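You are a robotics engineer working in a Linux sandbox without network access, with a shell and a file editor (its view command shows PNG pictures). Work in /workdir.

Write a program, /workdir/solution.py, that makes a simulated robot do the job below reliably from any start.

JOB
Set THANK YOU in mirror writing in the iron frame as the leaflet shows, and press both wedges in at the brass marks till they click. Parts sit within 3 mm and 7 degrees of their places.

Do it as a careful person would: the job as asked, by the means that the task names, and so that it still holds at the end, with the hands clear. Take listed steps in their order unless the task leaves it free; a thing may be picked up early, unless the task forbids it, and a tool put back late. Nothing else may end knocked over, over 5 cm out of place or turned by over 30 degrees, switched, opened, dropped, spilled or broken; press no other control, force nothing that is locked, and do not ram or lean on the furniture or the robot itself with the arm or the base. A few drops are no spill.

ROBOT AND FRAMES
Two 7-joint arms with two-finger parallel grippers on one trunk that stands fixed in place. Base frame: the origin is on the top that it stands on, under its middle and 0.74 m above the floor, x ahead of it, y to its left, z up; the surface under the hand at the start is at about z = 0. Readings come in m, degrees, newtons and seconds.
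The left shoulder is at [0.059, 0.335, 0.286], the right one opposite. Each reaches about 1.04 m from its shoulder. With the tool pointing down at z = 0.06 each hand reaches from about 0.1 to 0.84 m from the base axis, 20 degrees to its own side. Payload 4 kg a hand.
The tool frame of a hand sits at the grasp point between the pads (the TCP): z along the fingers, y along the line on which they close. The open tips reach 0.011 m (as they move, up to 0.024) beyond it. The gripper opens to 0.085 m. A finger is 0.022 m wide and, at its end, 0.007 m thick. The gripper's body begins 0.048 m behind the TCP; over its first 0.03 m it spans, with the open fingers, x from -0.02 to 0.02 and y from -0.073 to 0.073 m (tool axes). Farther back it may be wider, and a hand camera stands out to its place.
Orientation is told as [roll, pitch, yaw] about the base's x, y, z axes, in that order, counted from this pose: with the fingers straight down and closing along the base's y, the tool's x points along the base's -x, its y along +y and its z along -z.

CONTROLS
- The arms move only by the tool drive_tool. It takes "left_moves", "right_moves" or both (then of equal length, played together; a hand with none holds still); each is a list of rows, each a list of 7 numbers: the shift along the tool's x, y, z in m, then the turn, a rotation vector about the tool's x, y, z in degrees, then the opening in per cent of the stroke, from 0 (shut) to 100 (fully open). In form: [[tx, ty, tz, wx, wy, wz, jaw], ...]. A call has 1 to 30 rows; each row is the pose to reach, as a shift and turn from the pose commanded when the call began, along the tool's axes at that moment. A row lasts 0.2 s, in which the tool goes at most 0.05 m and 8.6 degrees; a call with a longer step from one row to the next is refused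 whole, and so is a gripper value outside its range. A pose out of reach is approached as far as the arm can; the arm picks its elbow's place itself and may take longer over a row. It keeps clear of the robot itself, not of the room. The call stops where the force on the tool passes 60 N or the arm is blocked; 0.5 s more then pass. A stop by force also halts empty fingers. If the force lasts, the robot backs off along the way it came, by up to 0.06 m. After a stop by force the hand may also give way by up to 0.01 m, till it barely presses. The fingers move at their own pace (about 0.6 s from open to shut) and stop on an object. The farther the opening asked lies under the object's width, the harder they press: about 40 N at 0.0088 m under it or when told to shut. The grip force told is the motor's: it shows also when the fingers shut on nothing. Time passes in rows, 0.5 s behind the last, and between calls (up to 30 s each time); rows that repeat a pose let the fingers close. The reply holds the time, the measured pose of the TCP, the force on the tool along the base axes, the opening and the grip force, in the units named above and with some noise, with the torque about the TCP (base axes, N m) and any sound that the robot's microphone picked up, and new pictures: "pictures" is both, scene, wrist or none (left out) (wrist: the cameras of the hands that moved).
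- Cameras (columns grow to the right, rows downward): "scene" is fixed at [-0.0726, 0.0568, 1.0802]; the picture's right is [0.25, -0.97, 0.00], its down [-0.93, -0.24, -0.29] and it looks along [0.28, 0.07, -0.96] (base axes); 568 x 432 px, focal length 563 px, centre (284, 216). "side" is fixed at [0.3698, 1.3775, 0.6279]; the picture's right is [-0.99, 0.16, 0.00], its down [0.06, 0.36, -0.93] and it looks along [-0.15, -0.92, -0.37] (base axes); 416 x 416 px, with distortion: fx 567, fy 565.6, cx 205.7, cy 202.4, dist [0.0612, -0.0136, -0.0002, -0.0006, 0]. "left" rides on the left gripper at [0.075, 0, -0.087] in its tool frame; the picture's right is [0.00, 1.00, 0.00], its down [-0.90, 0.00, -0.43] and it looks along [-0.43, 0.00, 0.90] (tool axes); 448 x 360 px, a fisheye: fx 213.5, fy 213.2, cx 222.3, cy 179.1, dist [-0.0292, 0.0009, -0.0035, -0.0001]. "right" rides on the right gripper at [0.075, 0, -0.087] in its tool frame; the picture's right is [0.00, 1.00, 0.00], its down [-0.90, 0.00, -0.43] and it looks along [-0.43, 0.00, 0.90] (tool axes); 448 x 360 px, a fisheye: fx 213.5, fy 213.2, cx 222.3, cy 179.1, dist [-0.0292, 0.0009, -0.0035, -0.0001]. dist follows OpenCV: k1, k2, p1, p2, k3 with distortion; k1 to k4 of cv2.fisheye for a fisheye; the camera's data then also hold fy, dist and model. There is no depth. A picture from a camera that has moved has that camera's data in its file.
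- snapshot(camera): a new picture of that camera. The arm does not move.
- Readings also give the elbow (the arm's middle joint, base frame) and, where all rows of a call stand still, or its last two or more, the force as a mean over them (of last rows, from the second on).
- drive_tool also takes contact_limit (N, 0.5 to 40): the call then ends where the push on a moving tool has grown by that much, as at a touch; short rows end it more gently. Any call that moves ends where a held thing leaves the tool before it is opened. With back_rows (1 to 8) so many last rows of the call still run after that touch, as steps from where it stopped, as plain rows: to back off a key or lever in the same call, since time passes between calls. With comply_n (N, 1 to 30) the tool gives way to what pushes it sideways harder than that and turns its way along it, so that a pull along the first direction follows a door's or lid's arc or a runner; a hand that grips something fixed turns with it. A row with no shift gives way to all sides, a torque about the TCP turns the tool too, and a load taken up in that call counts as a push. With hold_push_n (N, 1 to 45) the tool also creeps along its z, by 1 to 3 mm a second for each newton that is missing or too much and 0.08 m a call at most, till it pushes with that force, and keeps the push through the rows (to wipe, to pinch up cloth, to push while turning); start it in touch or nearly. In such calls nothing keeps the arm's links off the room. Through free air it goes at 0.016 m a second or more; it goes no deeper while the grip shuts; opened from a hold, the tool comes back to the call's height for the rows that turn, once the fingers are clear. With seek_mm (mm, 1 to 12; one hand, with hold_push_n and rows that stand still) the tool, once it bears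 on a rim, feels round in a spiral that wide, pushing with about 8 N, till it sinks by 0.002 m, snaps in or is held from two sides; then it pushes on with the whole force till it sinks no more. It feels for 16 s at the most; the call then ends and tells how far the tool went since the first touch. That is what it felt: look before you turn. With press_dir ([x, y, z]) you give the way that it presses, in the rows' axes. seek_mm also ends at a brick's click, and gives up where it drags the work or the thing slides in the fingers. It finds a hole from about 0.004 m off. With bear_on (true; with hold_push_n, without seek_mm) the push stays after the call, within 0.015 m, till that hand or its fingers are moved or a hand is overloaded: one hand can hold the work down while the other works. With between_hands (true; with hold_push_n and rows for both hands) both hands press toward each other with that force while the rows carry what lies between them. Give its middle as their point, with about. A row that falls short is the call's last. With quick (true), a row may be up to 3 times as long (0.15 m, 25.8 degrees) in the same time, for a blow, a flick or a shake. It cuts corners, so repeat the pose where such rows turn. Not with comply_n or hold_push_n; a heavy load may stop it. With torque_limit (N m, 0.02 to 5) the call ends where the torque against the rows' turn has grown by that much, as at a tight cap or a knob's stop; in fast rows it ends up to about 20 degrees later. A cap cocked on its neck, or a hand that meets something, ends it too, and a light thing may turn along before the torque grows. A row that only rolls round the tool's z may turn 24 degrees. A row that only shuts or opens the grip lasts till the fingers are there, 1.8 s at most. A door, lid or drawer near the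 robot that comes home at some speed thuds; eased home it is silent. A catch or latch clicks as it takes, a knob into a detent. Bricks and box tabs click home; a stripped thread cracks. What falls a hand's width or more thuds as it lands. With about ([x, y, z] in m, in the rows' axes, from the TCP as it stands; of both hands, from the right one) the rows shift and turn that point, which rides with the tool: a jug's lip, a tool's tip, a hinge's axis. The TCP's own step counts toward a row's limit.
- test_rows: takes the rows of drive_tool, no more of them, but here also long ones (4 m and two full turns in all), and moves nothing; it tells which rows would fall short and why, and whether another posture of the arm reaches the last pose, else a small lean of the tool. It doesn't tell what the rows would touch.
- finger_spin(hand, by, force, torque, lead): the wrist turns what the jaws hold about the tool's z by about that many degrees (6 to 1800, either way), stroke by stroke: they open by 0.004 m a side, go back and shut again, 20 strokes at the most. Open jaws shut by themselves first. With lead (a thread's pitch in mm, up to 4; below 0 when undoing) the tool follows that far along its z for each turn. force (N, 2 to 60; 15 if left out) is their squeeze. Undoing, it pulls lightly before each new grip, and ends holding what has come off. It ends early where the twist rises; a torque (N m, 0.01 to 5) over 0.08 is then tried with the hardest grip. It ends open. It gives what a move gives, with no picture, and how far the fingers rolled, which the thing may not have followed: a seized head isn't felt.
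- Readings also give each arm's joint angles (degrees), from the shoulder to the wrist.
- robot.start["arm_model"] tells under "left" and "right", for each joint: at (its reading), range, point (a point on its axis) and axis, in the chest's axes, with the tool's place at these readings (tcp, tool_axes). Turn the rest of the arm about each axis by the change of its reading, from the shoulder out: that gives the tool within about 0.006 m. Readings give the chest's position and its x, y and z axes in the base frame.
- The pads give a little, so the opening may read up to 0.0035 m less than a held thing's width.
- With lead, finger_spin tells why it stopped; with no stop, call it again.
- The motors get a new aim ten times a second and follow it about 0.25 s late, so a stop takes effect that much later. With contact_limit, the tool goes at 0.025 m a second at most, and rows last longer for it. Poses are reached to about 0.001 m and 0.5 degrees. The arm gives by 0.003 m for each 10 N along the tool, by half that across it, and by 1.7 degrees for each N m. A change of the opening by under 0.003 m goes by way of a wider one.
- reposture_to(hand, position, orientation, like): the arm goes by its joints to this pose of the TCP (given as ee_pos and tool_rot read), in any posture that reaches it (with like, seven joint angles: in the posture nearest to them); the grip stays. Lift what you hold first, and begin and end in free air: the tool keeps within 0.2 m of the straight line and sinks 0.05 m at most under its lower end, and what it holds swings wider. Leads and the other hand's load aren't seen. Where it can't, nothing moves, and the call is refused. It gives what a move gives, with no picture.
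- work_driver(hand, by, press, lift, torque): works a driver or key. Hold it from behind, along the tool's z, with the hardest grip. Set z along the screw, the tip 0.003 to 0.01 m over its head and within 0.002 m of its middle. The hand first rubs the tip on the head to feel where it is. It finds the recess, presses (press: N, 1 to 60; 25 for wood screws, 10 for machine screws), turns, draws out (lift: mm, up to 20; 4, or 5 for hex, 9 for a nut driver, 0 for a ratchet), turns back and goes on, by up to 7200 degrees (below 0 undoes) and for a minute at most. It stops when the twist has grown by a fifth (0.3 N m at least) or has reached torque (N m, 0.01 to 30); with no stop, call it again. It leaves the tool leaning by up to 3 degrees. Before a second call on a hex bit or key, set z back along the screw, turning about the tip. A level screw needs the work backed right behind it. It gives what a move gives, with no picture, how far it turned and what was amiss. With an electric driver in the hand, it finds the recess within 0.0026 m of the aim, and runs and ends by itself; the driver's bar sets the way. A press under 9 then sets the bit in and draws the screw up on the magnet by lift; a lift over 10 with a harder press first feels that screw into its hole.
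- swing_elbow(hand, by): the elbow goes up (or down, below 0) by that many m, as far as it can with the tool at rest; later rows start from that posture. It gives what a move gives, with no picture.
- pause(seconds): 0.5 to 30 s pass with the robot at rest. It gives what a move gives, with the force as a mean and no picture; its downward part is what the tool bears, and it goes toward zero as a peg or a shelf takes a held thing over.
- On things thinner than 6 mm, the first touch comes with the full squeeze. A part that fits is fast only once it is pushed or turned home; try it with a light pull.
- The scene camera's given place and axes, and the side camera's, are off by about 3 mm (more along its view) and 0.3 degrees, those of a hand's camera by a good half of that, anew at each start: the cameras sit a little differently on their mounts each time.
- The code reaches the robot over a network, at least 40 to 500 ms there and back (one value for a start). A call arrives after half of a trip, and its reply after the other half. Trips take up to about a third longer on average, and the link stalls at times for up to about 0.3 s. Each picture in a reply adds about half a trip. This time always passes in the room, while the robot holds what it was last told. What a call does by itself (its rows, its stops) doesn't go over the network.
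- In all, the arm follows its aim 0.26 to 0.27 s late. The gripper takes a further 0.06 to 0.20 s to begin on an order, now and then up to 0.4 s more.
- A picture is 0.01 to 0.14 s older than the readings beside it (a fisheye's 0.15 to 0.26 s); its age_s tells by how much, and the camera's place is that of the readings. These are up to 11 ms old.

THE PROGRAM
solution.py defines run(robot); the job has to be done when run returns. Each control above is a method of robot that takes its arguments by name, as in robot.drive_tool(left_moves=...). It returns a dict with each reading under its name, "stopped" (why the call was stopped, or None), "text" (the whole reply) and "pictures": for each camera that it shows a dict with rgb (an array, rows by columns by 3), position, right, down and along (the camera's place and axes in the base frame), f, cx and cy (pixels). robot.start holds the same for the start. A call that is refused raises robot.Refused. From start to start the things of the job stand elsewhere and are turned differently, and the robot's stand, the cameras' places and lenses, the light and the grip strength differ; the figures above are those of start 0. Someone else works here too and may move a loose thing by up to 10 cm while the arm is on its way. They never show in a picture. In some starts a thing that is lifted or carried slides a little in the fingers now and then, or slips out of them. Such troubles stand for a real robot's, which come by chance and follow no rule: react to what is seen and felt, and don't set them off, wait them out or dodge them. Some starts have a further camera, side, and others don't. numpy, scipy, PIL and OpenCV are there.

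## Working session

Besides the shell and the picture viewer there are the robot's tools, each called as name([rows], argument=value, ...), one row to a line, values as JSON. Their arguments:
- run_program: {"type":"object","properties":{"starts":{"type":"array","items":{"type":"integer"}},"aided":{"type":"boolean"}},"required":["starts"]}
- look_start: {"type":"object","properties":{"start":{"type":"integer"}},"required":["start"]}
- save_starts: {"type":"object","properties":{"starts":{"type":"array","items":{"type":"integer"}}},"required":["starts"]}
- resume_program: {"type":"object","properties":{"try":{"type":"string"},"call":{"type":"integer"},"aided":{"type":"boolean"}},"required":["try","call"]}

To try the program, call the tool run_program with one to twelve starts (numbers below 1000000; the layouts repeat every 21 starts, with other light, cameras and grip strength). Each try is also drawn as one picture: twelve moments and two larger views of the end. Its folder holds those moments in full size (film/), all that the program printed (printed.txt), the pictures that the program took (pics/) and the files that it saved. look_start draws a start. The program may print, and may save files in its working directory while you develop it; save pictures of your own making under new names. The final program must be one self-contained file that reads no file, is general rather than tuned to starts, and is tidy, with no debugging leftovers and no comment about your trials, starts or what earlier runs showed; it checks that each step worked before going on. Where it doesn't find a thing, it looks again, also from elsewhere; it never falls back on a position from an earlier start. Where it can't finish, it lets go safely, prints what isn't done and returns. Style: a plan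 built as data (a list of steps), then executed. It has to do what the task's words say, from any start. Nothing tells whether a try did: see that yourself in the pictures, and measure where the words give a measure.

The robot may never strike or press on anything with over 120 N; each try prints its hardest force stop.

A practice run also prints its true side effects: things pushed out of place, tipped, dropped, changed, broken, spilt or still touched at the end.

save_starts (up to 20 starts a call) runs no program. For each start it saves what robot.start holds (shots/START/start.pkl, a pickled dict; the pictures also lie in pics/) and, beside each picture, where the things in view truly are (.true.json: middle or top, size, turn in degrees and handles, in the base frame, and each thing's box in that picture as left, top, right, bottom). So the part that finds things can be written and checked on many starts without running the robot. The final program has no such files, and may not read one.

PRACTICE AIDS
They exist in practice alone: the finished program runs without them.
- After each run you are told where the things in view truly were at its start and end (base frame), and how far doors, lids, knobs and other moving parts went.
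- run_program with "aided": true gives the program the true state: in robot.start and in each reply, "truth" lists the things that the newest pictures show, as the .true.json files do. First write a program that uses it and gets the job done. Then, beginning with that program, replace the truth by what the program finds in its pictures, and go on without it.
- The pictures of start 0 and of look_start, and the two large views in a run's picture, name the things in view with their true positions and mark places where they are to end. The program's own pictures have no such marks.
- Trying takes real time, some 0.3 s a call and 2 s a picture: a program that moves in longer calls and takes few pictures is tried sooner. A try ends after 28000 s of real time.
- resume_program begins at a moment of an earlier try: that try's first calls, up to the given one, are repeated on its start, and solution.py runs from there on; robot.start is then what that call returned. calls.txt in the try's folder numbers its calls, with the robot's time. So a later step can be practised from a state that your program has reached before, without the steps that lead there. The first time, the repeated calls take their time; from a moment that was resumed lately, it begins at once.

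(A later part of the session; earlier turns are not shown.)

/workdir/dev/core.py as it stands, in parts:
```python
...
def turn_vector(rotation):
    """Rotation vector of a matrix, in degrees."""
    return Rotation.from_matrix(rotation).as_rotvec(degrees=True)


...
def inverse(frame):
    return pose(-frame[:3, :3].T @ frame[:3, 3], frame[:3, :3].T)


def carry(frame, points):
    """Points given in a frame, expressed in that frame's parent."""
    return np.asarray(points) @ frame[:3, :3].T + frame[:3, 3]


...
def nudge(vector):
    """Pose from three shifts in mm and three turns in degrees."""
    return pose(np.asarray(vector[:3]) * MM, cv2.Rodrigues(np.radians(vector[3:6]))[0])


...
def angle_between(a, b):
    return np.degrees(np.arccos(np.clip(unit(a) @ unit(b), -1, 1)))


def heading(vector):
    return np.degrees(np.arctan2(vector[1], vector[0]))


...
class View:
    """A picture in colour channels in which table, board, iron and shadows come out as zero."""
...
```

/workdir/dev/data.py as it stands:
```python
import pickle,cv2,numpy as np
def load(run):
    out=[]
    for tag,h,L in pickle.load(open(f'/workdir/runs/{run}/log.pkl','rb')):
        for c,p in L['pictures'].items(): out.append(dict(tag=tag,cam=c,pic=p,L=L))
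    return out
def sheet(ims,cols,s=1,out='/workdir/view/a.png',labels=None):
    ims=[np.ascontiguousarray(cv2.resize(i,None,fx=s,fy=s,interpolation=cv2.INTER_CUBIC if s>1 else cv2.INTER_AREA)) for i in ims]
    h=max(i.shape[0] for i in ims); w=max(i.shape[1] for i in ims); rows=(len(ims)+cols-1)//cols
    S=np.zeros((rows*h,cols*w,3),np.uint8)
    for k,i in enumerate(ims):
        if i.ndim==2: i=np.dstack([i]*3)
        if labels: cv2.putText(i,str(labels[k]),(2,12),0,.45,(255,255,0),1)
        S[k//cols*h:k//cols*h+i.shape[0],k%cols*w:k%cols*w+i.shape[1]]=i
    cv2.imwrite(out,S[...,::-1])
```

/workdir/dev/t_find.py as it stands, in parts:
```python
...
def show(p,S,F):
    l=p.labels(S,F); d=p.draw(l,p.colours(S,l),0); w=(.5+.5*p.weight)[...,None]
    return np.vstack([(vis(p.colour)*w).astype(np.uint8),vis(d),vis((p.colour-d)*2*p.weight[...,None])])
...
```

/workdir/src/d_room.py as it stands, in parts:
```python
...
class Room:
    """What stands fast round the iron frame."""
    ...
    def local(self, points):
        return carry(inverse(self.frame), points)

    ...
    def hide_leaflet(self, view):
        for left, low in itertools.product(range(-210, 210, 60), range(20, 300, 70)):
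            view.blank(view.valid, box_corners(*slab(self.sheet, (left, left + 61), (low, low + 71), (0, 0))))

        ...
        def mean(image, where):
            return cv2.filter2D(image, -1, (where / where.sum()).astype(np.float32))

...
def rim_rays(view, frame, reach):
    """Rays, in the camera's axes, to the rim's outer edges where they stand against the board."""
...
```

```bash
cd /workdir && cat > dev/show.sh <<'E'
#!/bin/bash
# show.sh run t0 t1 : compact call log
awk -v a=$2 -v b=$3 '$1+0>=a && $1+0<=b' runs/$1/dev.txt | sed "s/{'stopped in row[^}]*tool got\"}//; s/{'[a-z]* hand out of reach.*/OOR/; s/ drive / /; s/ ([0-9.]*s)$//" | grep -v "look = " | cut -c1-${4:-130}
E
chmod +x dev/show.sh; dev/show.sh 011_start14 808 893; python - <<'E'
import pickle,sys,numpy as np
sys.path.insert(0,'dev'); from core import *
L=pickle.load(open('runs/011_start14/log.pkl','rb'))
F=L['frame']
for k,v in enumerate(L['views']):
    if k<17: continue
    print(k,v['t'],end=' ')
    for t in v['truth'] or []:
        p=carry(inverse(F),t['centre'])*1e3
        if abs(p[0])<70 and -60<p[1]<5 and 'block' in t['name']: print(t['name'][:8].replace('letter ',''),p.round(0).astype(int).tolist(),round(t.get('yaw')),t.get('tilt'),end=' | ')
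    print()
E
```

```text
 809.1     #442 r n4 c [137.0, 38.1, 105.9] w25.5 F[0.6, -0.5, -0.4]  
 810.5     #443 swing r n0 c [137.9, 37.7, 105.0] w25.5 F[-0.5, 0.6, -0.4]  OOR
 812.9     #444 r n8 c [47.4, -6.6, 95.2] w25.5 F[-0.4, -0.1, 0.1]  
 814.2   grip [0.4, 0.0, -2.5] [0.0, 0.3, 0.0]
 816.0     #447 r n2 c [49.6, -8.7, 81.1] w25.5 F[0.1, 0.4, -0.3]  
 817.8     #448 r n5 c3 [51.8, -9.0, 67.3] w25.5 F[-0.4, -0.1, -0.1]  
 820.2     #449 r n8 c4 [45.1, -9.1, 67.3] w25.5 F[4.1, -0.4, 0.5]  
 821.4     #450 r n2 c [45.0, -9.0, 67.5] w25.5 F[2.8, -0.5, 0.2]  
 825.9     #451 r n21 c10 [44.8, -8.6, 55.1] w25.5 F[2.1, -0.5, -1.2] TOUCH 18 
 827.1     #452 r n2 c [45.5, -9.5, 67.2] w25.5 F[2.5, 0.0, 0.7]  
 829.1     #453 r n8 c4 [45.1, -9.2, 67.5] w25.5 F[2.8, -0.3, -0.4] TOUCH 6  
 830.3     #454 r n2 c [44.6, -8.7, 67.3] w24.7 F[3.3, 0.0, 0.2]  
 834.8     #455 r n21 c10 [44.4, -9.2, 55.2] w24.7 F[3.3, -0.3, 1.0] TOUCH 19 
 836.0     #456 r n2 c [45.2, -9.5, 66.3] w24.7 F[2.3, 0.4, -0.6]  
 837.9     #457 r n8 c4 [44.5, -9.3, 67.6] w24.7 F[3.4, -0.4, -0.1] TOUCH 5  
 838.9     #458 r n1 c [44.6, -9.5, 66.6] w24.7 F[2.1, 0.1, 0.1]  
 843.3     #459 r n21 c10 [44.3, -9.0, 55.2] w24.7 F[2.1, 0.1, 0.0] TOUCH 18 
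 844.5     #460 r n2 c [45.2, -9.5, 66.4] w24.7 F[1.6, 0.3, -1.1]  
 846.4     #461 r n8 c4 [44.3, -9.3, 66.4] w24.7 F[3.7, -0.2, -0.5] TOUCH 6  
 847.7     #462 r n2 c [44.0, -9.4, 66.4] w24.7 F[3.0, 0.9, -1.3]  
 852.1     #463 r n21 c10 [43.8, -8.7, 55.5] w24.7 F[3.2, -0.2, -0.5] TOUCH 18 
 853.3     #464 r n2 c [44.7, -8.8, 66.8] w24.7 F[1.8, -0.1, 0.3]  
 853.3 !! close row (heart at 44, -7 mm): the last block does not go into the row
 853.3 > recover
 854.9     #465 r n4 c [43.4, -9.2, 100.0] w24.7 F[0.1, -0.6, -0.3]  
 854.9 > put_down [135.0, -5.0, 20.5]
 857.2     #466 r n6 c [139.7, -6.2, 91.9] w24.7 F[0.5, 0.8, 0.3]  
 858.5   grip [-1.4, 0.0, 2.9] [-0.0, 0.2, 0.0]
 860.2     #469 r n2 c [137.7, -7.7, 81.0] w24.7 F[0.9, -0.6, -0.6]  
 862.2     #470 r n6 c3 [140.1, -7.2, 54.4] w24.7 F[-0.2, 0.4, 0.1]  
 864.5     #471 r n9 c2 [139.3, -7.0, 50.2] w24.7 F[-0.4, 0.5, 0.9] TOUCH 8  
 865.9     #472 r n1 c [139.4, -7.2, 50.1] w37.0 F[-0.1, 0.6, 0.8]  
 867.6     #473 r n4 c [140.0, -7.3, 62.6] w37.0 F[0.4, 0.6, 0.6]  
 869.2     #474 r n4 c [139.4, -8.0, 105.5] w37.0 F[-0.0, 0.1, 0.4]  
 869.2   let_go = <heart [135.0, -4.6, 20.1] yaw-29.9 t0 m0.00 l0.00>
 870.6     #475 r n1 c [139.4, -8.1, 105.1] w85.5 F[-0.9, 0.1, 0.7]  
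 871.9   read block  [28] <heart [135.6, -5.4, 20.5] yaw-30.3 t0 m0.04 l4.24>
 871.9   setting_hold <heart [135.6, -5.4, 20.5] yaw-30.3 t0 m0.04 l4.24> = <right w25 g6 a[0.0, 0.0, -1.0] p[4.0, 0.0, 29.0] ->[4
 871.9 > take <heart [135.6, -5.4, 20.5] yaw-30.3 t0 m0.04 l4.24> <right w25 g6 a[0.0, 0.0, -1.0] p[4.0, 0.0, 29.0] ->[43.6, -7.3,
 873.8     #478 r n2 c [139.1, -6.9, 105.2] w85.5 F[0.1, -1.0, -0.1]  
 875.1   refit <heart [135.6, -5.4, 20.5] yaw-30.3 t0 m0.04 l4.24> v29 = <heart [135.5, -5.7, 20.5] yaw-30.0 t0 m0.03 l4.24>
 875.1   read block  [28, 29] <heart [135.5, -5.6, 20.5] yaw-29.6 t0 m0.04 l3.84>
 875.1   refit <heart [135.6, -5.4, 20.5] yaw-30.3 t0 m0.04 l4.24> v29 = <heart [135.5, -5.7, 20.5] yaw-30.0 t0 m0.03 l4.24>
 877.2     #481 r n3 c [137.8, -8.4, 78.8] w36.9 F[-0.2, -0.6, -0.3]  
 879.0     #482 r n5 c4 [138.7, -6.8, 54.7] w36.9 F[0.4, 0.7, -0.3]  
 880.4     #483 r n3 c4 [138.0, -7.3, 49.6] w36.9 F[0.1, -0.8, 0.2]  
 881.8     #484 r n1 c [137.9, -7.4, 49.6] w25.0 F[0.0, 0.0, -0.4]  
 883.5     #485 r n4 c [138.2, -7.3, 106.1] w25.0 F[0.2, -0.1, 0.2]  
 885.7     #486 r n7 c [47.3, -7.4, 93.4] w25.0 F[-0.4, -0.3, 0.3]  
 887.0   grip [0.0, 0.0, 0.0] [0.0, 0.0, 0.0]
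 888.8     #489 r n2 c [50.8, -9.5, 82.4] w25.0 F[0.1, -0.4, 0.6]  
 890.6     #490 r n5 c3 [50.1, -8.5, 75.5] w25.0 F[-0.2, 0.6, -0.1] TOUCH 5  
 890.6 !! close row (heart at 44, -7 mm): the block met something on its way down
 890.6 > recover
 892.0     #491 r n3 c [50.2, -9.0, 99.6] w25.0 F[-0.1, 0.1, -0.7]  
 892.0 > put_down [135.0, -5.0, 20.5]
17 720.8 heart bl [-45, -8, 26] -45 0 | y [21, -7, 26] -45 0 | o [-2, -7, 26] 135 0 | u [-23, -7, 26] -45 0 | 
18 725.3 heart bl [-45, -8, 26] -45 0 | y [21, -7, 26] -45 0 | o [-2, -7, 26] 135 0 | u [-23, -7, 26] -45 0 | 
19 746.4 heart bl [-45, -8, 26] -45 0 | y [21, -7, 26] -45 0 | o [-2, -7, 26] 135 0 | u [-23, -7, 26] -45 0 | heart bl [45, -17, 33] -45 21 | 
20 751.4 heart bl [-45, -8, 26] -45 0 | y [21, -7, 26] -45 0 | o [-2, -7, 26] 135 0 | u [-23, -7, 26] -45 0 | heart bl [45, -17, 33] -45 21 | 
21 758.7 heart bl [-45, -8, 26] -45 0 | y [21, -7, 26] -45 0 | o [-2, -7, 26] 135 0 | u [-23, -7, 26] -45 0 | heart bl [45, -17, 33] -45 21 | 
22 768.8 heart bl [-45, -8, 26] -45 0 | y [21, -7, 26] -45 0 | o [-2, -7, 26] 135 0 | u [-23, -7, 26] -45 0 | heart bl [45, -17, 33] -45 21 | 
23 782.1 heart bl [-45, -8, 26] -45 0 | y [21, -7, 26] -45 0 | o [-2, -7, 26] 135 0 | u [-23, -7, 26] -45 0 | 
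24 795.5 heart bl [-45, -8, 26] -45 0 | y [21, -7, 26] -45 0 | o [-2, -7, 26] 135 0 | u [-23, -7, 26] -45 0 | 
25 800.5 heart bl [-45, -8, 26] -45 0 | y [21, -7, 26] -45 0 | o [-2, -7, 26] 135 0 | u [-23, -7, 26] -45 0 | 
26 814.2 heart bl [-45, -8, 26] -45 0 | y [21, -7, 26] -45 0 | o [-2, -7, 26] 135 0 | u [-23, -7, 26] -45 0 | heart bl [45, -7, 66] -46 1 | 
27 858.5 heart bl [-45, -8, 26] -45 0 | y [26, -7, 26] -46 0 | o [-1, -8, 26] 134 0 | u [-23, -7, 26] -46 0 | 
28 871.9 heart bl [-45, -8, 26] -45 0 | y [26, -7, 26] -46 0 | o [-1, -8, 26] 134 0 | u [-23, -7, 26] -46 0 | 
29 875.1 heart bl [-45, -8, 26] -45 0 | y [26, -7, 26] -46 0 | o [-1, -8, 26] 134 0 | u [-23, -7, 26] -46 0 | 
30 887.0 heart bl [-45, -8, 26] -45 0 | y [26, -7, 26] -46 0 | o [-1, -8, 26] 134 0 | u [-23, -7, 26] -46 0 | heart bl [45, -7, 65] -45 1 | 
31 895.4 heart bl [-45, -8, 26] -45 0 | y [25, -7, 26] -45 0 | o [-1, -8, 26] 134 0 | u [-23, -7, 26] -46 0 | 
32 908.5 heart bl [-45, -8, 26] -45 0 | y [25, -7, 26] -45 0 | o [-1, -8, 26] 134 0 | u [-23, -7, 26] -46 0 | 
33 911.7 heart bl [-45, -8, 26] -45 0 | y [25, -7, 26] -45 0 | o [-1, -8, 26] 134 0 | u [-23, -7, 26] -46 0 | 
34 923.5 heart bl [-45, -8, 26] -45 0 | y [25, -7, 26] -45 0 | o [-1, -8, 26] 134 0 | u [-23, -7, 26] -46 0 | heart bl [44, -8, 66] -45 1 | 
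35 944.9 heart bl [-46, -7, 26] -45 0 | y [19, -7, 26] -45 0 | o [-3, -7, 26] 135 0 | u [-25, -7, 26] -45 0 | heart bl [41, -8, 26] -45 0 | 
36 949.8 heart bl [-46, -7, 26] -45 0 | y [19, -7, 26] -45 0 | o [-3, -7, 26] 135 0 | u [-25, -7, 26] -45 0 | heart bl [41, -8, 26] -45 0 | 
37 958.0 heart bl [-46, -7, 26] -45 0 | y [19, -7, 26] -45 0 | o [-3, -7, 26] 135 0 | u [-25, -7, 26] -45 0 | heart bl [41, -8, 26] -45 0 | 
38 970.1 heart bl [-46, -7, 26] -45 0 | y [29, -7, 26] -45 0 | o [4, -8, 26] 134 0 | u [-25, -7, 26] -45 0 | 
39 983.3 heart bl [-46, -7, 26] -45 0 | y [29, -7, 26] -45 0 | o [4, -8, 26] 134 0 | u [-25, -7, 26] -45 0 | 
40 986.5 heart bl [-46, -7, 26] -45 0 | y [29, -7, 26] -45 0 | o [4, -8, 26] 134 0 | u [-25, -7, 26] -45 0 | 
41 998.6 heart bl [-46, -7, 26] -45 0 | y [29, -7, 26] -45 0 | o [4, -8, 26] 134 0 | u [-25, -7, 26] -45 0 | heart bl [43, -7, 65] -45 1 | 
```

```bash
cd /workdir && dev/show.sh 011_start14 922 946; python - <<'E'
import pickle,sys,numpy as np
sys.path.insert(0,'dev'); from core import *
L=pickle.load(open('runs/011_start14/log.pkl','rb'))
F=L['frame']
for k,v in enumerate(L['views']):
    for t in v['truth'] or []:
        if 'frame' in t['name'] and k in (0,17,27,31,34,35,41): print(k,t)
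E
python - <<'E'
import json,glob
for s in range(21):
    for t in json.load(open(f'/workdir/shots/{s}/pics/000_scene.true.json'))['things']:
        if 'frame' in t['name']: print(s,t['centre'],t['yaw'],end='; ')
E
```

```text
 922.1     #512 r n5 c [46.9, -7.8, 95.5] w25.1 F[-0.4, -0.0, -0.4]  
 923.5   grip [0.0, 0.0, 0.0] [0.0, 0.0, 0.0]
 925.2     #515 r n2 c [51.0, -9.2, 82.9] w25.1 F[-0.3, 0.4, -0.2]  
 927.0     #516 r n5 c3 [50.3, -8.6, 69.1] w25.1 F[0.0, 0.0, -0.5]  
 929.4     #517 r n8 c4 [43.2, -7.7, 69.6] w25.1 F[2.2, 0.5, 1.1]  
 930.6     #518 r n2 c [42.8, -8.4, 69.8] w25.1 F[3.7, -0.7, -0.8]  
 935.8     #519 r n21 c10 [43.1, -7.7, 54.6] w24.8 F[2.5, 0.4, 0.6] TOUCH 21 
 937.6     #520 r n3 c3 [42.7, -7.1, 54.8] w24.8 F[4.0, -0.6, 0.0] TOUCH 3  
 938.8     #521 r n1 c [41.3, -7.2, 54.9] w28.9 F[-0.4, 0.2, 0.1]  
 940.4     #522 r n4 c [41.1, -7.4, 66.1] w28.9 F[0.1, 0.0, 0.0]  
 942.0     #523 r n4 c [41.4, -7.5, 109.9] w28.9 F[0.1, -1.1, -0.9]  
 942.0   let_go = <heart [39.7, -7.2, 25.4] yaw-0.1 t0 m0.00 l0.00>
 943.6     #524 r n1 c [41.4, -7.5, 109.4] w85.5 F[0.4, 0.5, 0.0]  
 944.9   refit <heart [43.6, -7.3, 25.5] yaw-0.0 t0 m0.00 l0.00> v35 = <heart [40.8, -7.9, 25.5] yaw0.1 t0 m0.05 l0.00>
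 944.9 > search [43.6, -7.3, 25.5]
0 {'name': 'iron type frame', 'centre': [0.346, -0.136, 0.017], 'size': [0.135, 0.108, 0.016], 'yaw': -45.0, 'tilt': 0, 'foot_top_z': [0.009, 0.025]}
17 {'name': 'iron type frame', 'centre': [0.346, -0.136, 0.017], 'size': [0.135, 0.108, 0.016], 'yaw': -45.0, 'tilt': 0, 'foot_top_z': [0.009, 0.025]}
27 {'name': 'iron type frame', 'centre': [0.345, -0.135, 0.017], 'size': [0.135, 0.108, 0.016], 'yaw': -45.0, 'tilt': 0, 'foot_top_z': [0.009, 0.025]}
31 {'name': 'iron type frame', 'centre': [0.345, -0.135, 0.017], 'size': [0.135, 0.108, 0.016], 'yaw': -45.0, 'tilt': 0, 'foot_top_z': [0.009, 0.025]}
34 {'name': 'iron type frame', 'centre': [0.345, -0.135, 0.017], 'size': [0.135, 0.108, 0.016], 'yaw': -45.0, 'tilt': 0, 'foot_top_z': [0.009, 0.025]}
35 {'name': 'iron type frame', 'centre': [0.345, -0.135, 0.017], 'size': [0.135, 0.108, 0.016], 'yaw': -45.0, 'tilt': 0, 'foot_top_z': [0.009, 0.025]}
41 {'name': 'iron type frame', 'centre': [0.345, -0.135, 0.017], 'size': [0.135, 0.108, 0.016], 'yaw': -45.0, 'tilt': 0, 'foot_top_z': [0.009, 0.025]}
0 [0.298, 0.109, 0.017] -90.0; 5 [0.298, 0.109, 0.017] -90.0; 7 [0.346, -0.136, 0.017] -45.0; 10 [0.346, -0.136, 0.017] -45.0; 11 [0.298, 0.109, 0.017] -90.0; 13 [0.346, -0.136, 0.017] -45.0; 17 [0.346, -0.136, 0.017] -45.0; 19 [0.298, 0.109, 0.017] -90.0; 
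```

```bash
cd /workdir
cat > dev/logs.py <<'E'
import pickle,sys,numpy as np
sys.path.insert(0,'/workdir/dev'); from core import *
def load(run):
    L=pickle.load(open(f'/workdir/runs/{run}/log.pkl','rb'))
    room=Room(L['frame']); room.leaflet,room.leaflet_doubt=L['leaflet'],0
    def view(k):
        d=L['views'][k]; v=View(d['pic'],d['mount'],d['hidden']); room.hide_leaflet(v); return v
    return L,room,view
def true_name(t):
    n=t['name']
    return n.split()[1].upper() if n.startswith('letter') else 'heart' if 'heart' in n else 'bar' if 'bar' in n else 'wedge' if 'wedge' in n else None
E
python - <<'E'
import sys; sys.path.insert(0,'/workdir/dev')
from logs import *
from data import sheet
ims=[]
for run in ('010_start14','011_start14'):
    L,room,view=load(run)
    for _,k,name,tool,g,h in L['states']:
        tr=[t for t in L['views'][k]['truth'] if true_name(t)==name and np.linalg.norm(t['centre']-tool[:3,3])<0.06 and t['centre'][2]>0.04]
        if not tr: print(run,k,name,'none'); continue
        t=tr[0]; c=carry(inverse(tool),t['centre'])
        print(run[:3],k,name,'true-prior',((c-g[:3,3])*1e3).round(1),'corr',((h-g)[:3,3]*1e3).round(1),turn_vector(h[:3,:3]@g[:3,:3].T).round(1)[1],'tilt',t['tilt'], 'prior tilt',round(angle_between((tool@g)[:3,2],Z)))
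        if np.abs(h-g)[:3,3].max()>0.002: ims.append(L['views'][k]['pic']['rgb'][130:300,140:310])
sheet(ims,3,2.4)
E
```

```text
010 18 K true-prior [-0.  -0.  -0.6] corr [-0.9  0.  -0.1] 1.2 tilt 1 prior tilt 0
010 29 N true-prior [ 1.2 -0.4  0.6] corr [ 1.1  0.  -0.4] 0.6 tilt 0 prior tilt 0
010 36 A true-prior [ 0.7 -0.1  0.5] corr [0. 0. 0.] 0.0 tilt 1 prior tilt 0
010 41 A true-prior [ 0.9 -0.4  0.4] corr [0. 0. 0.] 0.0 tilt 1 prior tilt 0
010 44 H true-prior [-0.2 -0.3 -0.7] corr [-0.   0.  -1.8] 0.5 tilt 1 prior tilt 0
010 47 T true-prior [-0.3  0.2 -0.5] corr [-1.   0.  -0.6] 2.2 tilt 2 prior tilt 0
010 50 bar true-prior [-0.2  0.2  0.1] corr [-2.6  0.   3.3] -0.5 tilt 0 prior tilt 0
010 53 bar true-prior [0.7 0.2 0.3] corr [0. 0. 0.] 0.0 tilt 2 prior tilt 0
010 56 heart true-prior [0.7 0.1 0. ] corr [0. 0. 0.] 0.0 tilt 0 prior tilt 0
011 1 bar true-prior [-0.5 -0.2 -0.3] corr [0. 0. 0.] 0.0 tilt 1 prior tilt 0
011 4 heart true-prior [ 0.4 -0.  -0.3] corr [0. 0. 0.] 0.0 tilt 1 prior tilt 0
011 7 U true-prior [ 0.8 -0.5 -0.9] corr [0. 0. 0.] 0.0 tilt 1 prior tilt 0
011 10 O true-prior [ 0.5 -0.4 -0.9] corr [ 0.7  0.  -2.5] 0.0 tilt 2 prior tilt 0
011 13 Y true-prior [-0.  -0.7 -0.4] corr [0. 0. 0.] 0.0 tilt 3 prior tilt 0
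011 16 Y true-prior [0.8 0.8 0.1] corr [-0.7 -0.  -0.2] 0.9 tilt 0 prior tilt 0
011 23 heart true-prior [ 0.7 -0.3 -0.3] corr [0. 0. 0.] 0.0 tilt 1 prior tilt 0
011 26 heart true-prior [ 0.6  0.6 -0.9] corr [ 0.4  0.  -2.5] 0.3 tilt 1 prior tilt 0
011 27 heart true-prior [-0.   0.5  1.7] corr [-1.4  0.   2.9] 0.2 tilt 1 prior tilt 0
011 30 heart true-prior [ 0.4  0.  -0.6] corr [0. 0. 0.] 0.0 tilt 1 prior tilt 0
011 31 heart true-prior [ 1.1 -0.1 -0.2] corr [0. 0. 0.] 0.0 tilt 1 prior tilt 0
011 34 heart true-prior [ 0.3 -0.1 -0.8] corr [0. 0. 0.] 0.0 tilt 1 prior tilt 0
011 38 heart true-prior [ 1.2  0.4 -0.4] corr [0. 0. 0.] 0.0 tilt 1 prior tilt 0
011 41 heart true-prior [-0.1  0.1 -0.4] corr [0. 0. 0.] 0.0 tilt 1 prior tilt 0
```

View /workdir/view/a.png

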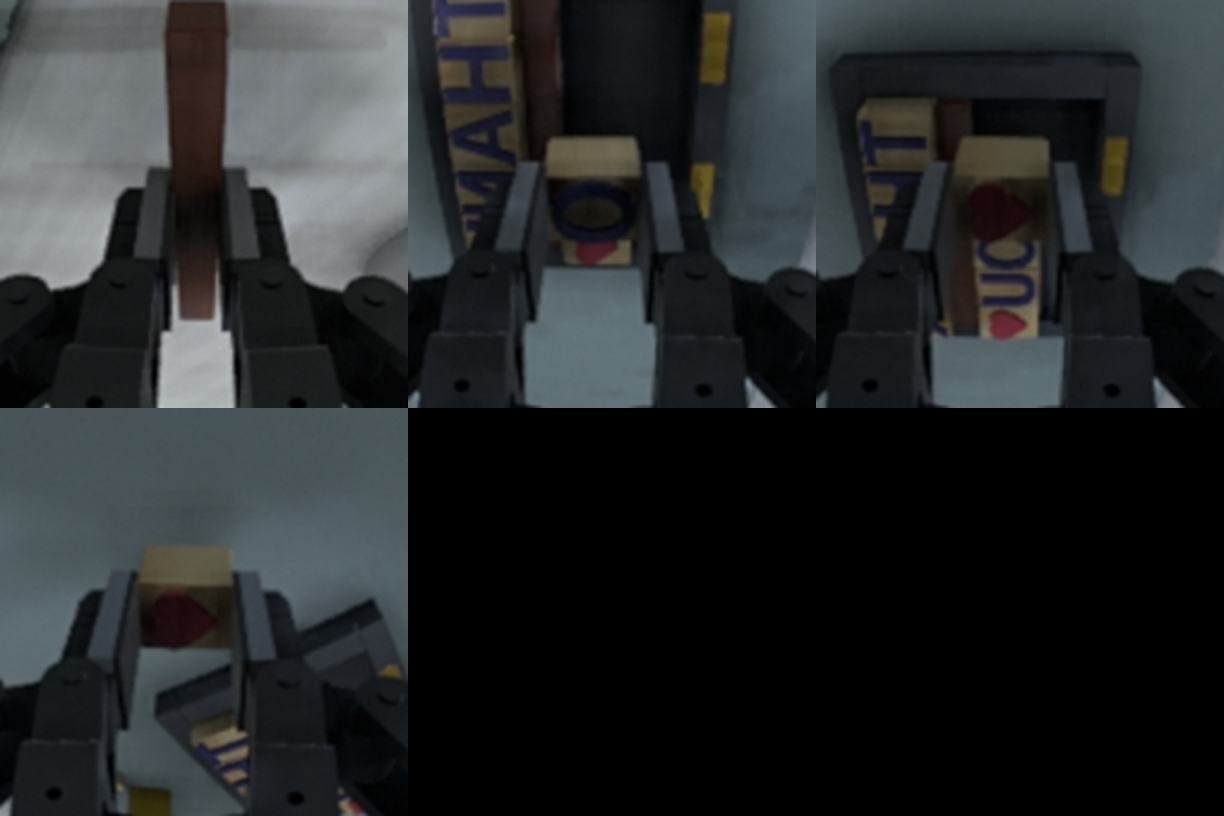

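```bash
cd /workdir && python - <<'E'
import sys; sys.path.insert(0,'/workdir/dev')
from logs import *
def follow_rim(view, frame):
    for reach in (4,2.5):
        rays = rim_rays(view, frame, reach*MM)
        if len(rays)<20: return None,len(rays),0
        axes=rays[:,3].astype(int)
        def misses(values):
            camera = inverse(frame @ nudge([*values[:2],0,0,0,values[2]])) @ view.frame
            ways = rays[:, :3] @ camera[:3, :3].T
            points = camera[:3, 3] + ways * (RIM - camera[2, 3]) / ways[:, 2:]
            return np.append((points[np.arange(len(rays)), axes] * rays[:, 4] - OUTER[axes]) / MM, 0.3*values)
        r=least_squares(misses,np.zeros(3),loss='cauchy',f_scale=reach/8)
        frame=frame@nudge([*r.x[:2],0,0,0,r.x[2]])
    good=np.abs(r.fun[:-3])<0.5
    return frame,[int(np.sum(good&(axes==a)&(rays[:,4]==w))) for a in (0,1) for w in (-1,1)],good.mean()
for run in ('010_start14','011_start14'):
    L,room,view=load(run)
    for k,d in enumerate(L['views']):
        if d['pic'].get('model')!='fisheye' or (run[:3]=='010' and k<17): continue
        v=view(k); e=room.local(v.eye)
        if np.hypot(*e[:2])>0.16: continue
        f,n,s=follow_rim(v,room.frame)
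        if f is None: print(run[:3],k,'none'); continue
        r=inverse(room.frame)@f
        print(run[:3],k,(e*1e3).round().astype(int),(r[:2,3]*1e3).round(1),round(heading(r[:,0]),1),n,round(s,2))
E
```

```text
010 18 none
010 19 [-118   32  196] [-0.9 -0.5] -0.2 [0, 34, 13, 28] 0.91
010 29 [-93  30 182] [-0.9 -0.2] -1.1 [0, 15, 9, 5] 0.56
010 30 [-94  33 198] [-0.7 -0.4] -0.1 [0, 33, 18, 19] 0.86
010 31 [ 58  62 190] [0.5 0. ] 0.7 [10, 17, 0, 0] 0.68
010 32 [ 70  95 248] [-0.4  0. ] -0.2 [26, 0, 0, 0] 0.93
010 33 [ 17  71 172] [-0.5 -0. ] 0.1 [0, 30, 0, 0] 1.0
010 35 none
010 38 [135 -23 188] [ 0.2 -0. ] 0.3 [2, 0, 13, 43] 0.98
010 39 [107  81 151] [0.3 0.5] -0.1 [9, 0, 25, 0] 0.97
010 41 [ 79  29 180] [0.3 0. ] -0.1 [8, 0, 19, 0] 0.82
010 42 [ 78  29 196] [0.1 0.1] 0.0 [24, 0, 18, 8] 0.69
010 43 [-72  57 189] [0.1 0.1] 0.1 [0, 34, 27, 0] 1.0
010 44 [100  31 180] [0.1 0. ] -0.1 [8, 0, 18, 0] 0.9
010 45 [102  29 193] [-0.1 -0.1] 0.2 [27, 0, 16, 20] 0.82
010 46 none
010 47 none
010 48 [125  31 185] [ 0.2 -0. ] 0.3 [19, 0, 10, 30] 0.77
010 49 none
010 50 [  58 -120  139] [0.2 0. ] 0.0 [25, 0, 0, 0] 1.0
010 51 [  60 -119  150] [ 0.6 -0. ] -0.0 [26, 0, 0, 0] 1.0
010 53 [ 74  -7 178] [ 0.  -0.4] 0.4 [0, 0, 13, 37] 0.89
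010 54 [ 75  -1 187] [-0.2 -0.1] 0.2 [25, 0, 21, 37] 0.86
010 55 [ 88 -38 183] [0.  0.1] -0.0 [25, 0, 27, 0] 1.0
010 56 [ 34  -9 182] [-0.5 -0.1] 0.2 [3, 34, 23, 43] 0.94
010 57 [ 34  -9 197] [-0.6 -0.1] 0.1 [30, 34, 20, 42] 0.94
010 58 [ -3  -8 247] [-0.5  0.1] 0.1 [19, 32, 26, 43] 0.94
011 0 none
011 1 [127  11 170] [-0.6  0.2] 0.1 [1, 0, 18, 7] 0.68
011 2 [115   4 190] [0.  0.3] 0.4 [24, 0, 20, 28] 0.73
011 3 [ 89 -38 183] [0.  0.2] 0.1 [26, 0, 26, 0] 1.0
011 4 [ 35  -8 181] [-0.3 -0.1] 0.2 [0, 34, 24, 43] 0.94
011 5 [ 35  -8 197] [-0.2 -0.2] 0.2 [16, 30, 22, 39] 0.78
011 7 [ 57  -9 186] [-0.3 -0.1] 0.2 [0, 21, 17, 40] 0.83
011 8 [ 55 -10 200] [-0.2  0. ] 0.2 [20, 34, 20, 43] 0.85
011 10 [ 78 -12 185] [-0.  -0.2] 0.3 [4, 0, 17, 32] 0.9
011 11 [ 77 -12 201] [-0. -0.] 0.2 [25, 0, 18, 41] 0.89
011 16 [100  -9 186] [-0.7  0.3] 0.2 [5, 0, 12, 26] 0.91
011 17 [100 -11 199] [-0.6  0. ] 0.2 [14, 0, 17, 40] 0.81
011 19 [ 12   6 250] [-0.3  0.1] -0.0 [34, 26, 24, 42] 0.92
011 20 [ -8 -64 180] [-0.7 -0.2] -0.1 [34, 33, 0, 43] 0.99
011 21 [ 73  84 155] [0.2 0.8] -0.1 [17, 0, 22, 0] 0.95
011 22 [116 -21 209] [-0.6  0.6] 0.1 [13, 0, 22, 26] 0.8
011 26 [123 -10 186] [-0.   0.2] 0.3 [0, 0, 9, 18] 1.0
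011 30 [124 -10 184] [ 0. -0.] 0.3 [0, 0, 9, 18] 1.0
011 34 [123 -11 185] [-0.   0.1] 0.4 [0, 0, 9, 19] 1.0
011 35 [117 -11 200] [-1.6  0.3] -0.1 [17, 0, 23, 38] 0.87
011 36 [ 67  26 250] [-1.7  0.4] -0.0 [34, 0, 14, 43] 0.92
011 37 [119 -14 202] [-2.   0.3] -0.1 [13, 0, 20, 41] 0.82
011 41 [122 -10 184] [ 0. -0.] 0.4 [0, 0, 9, 19] 1.0
```

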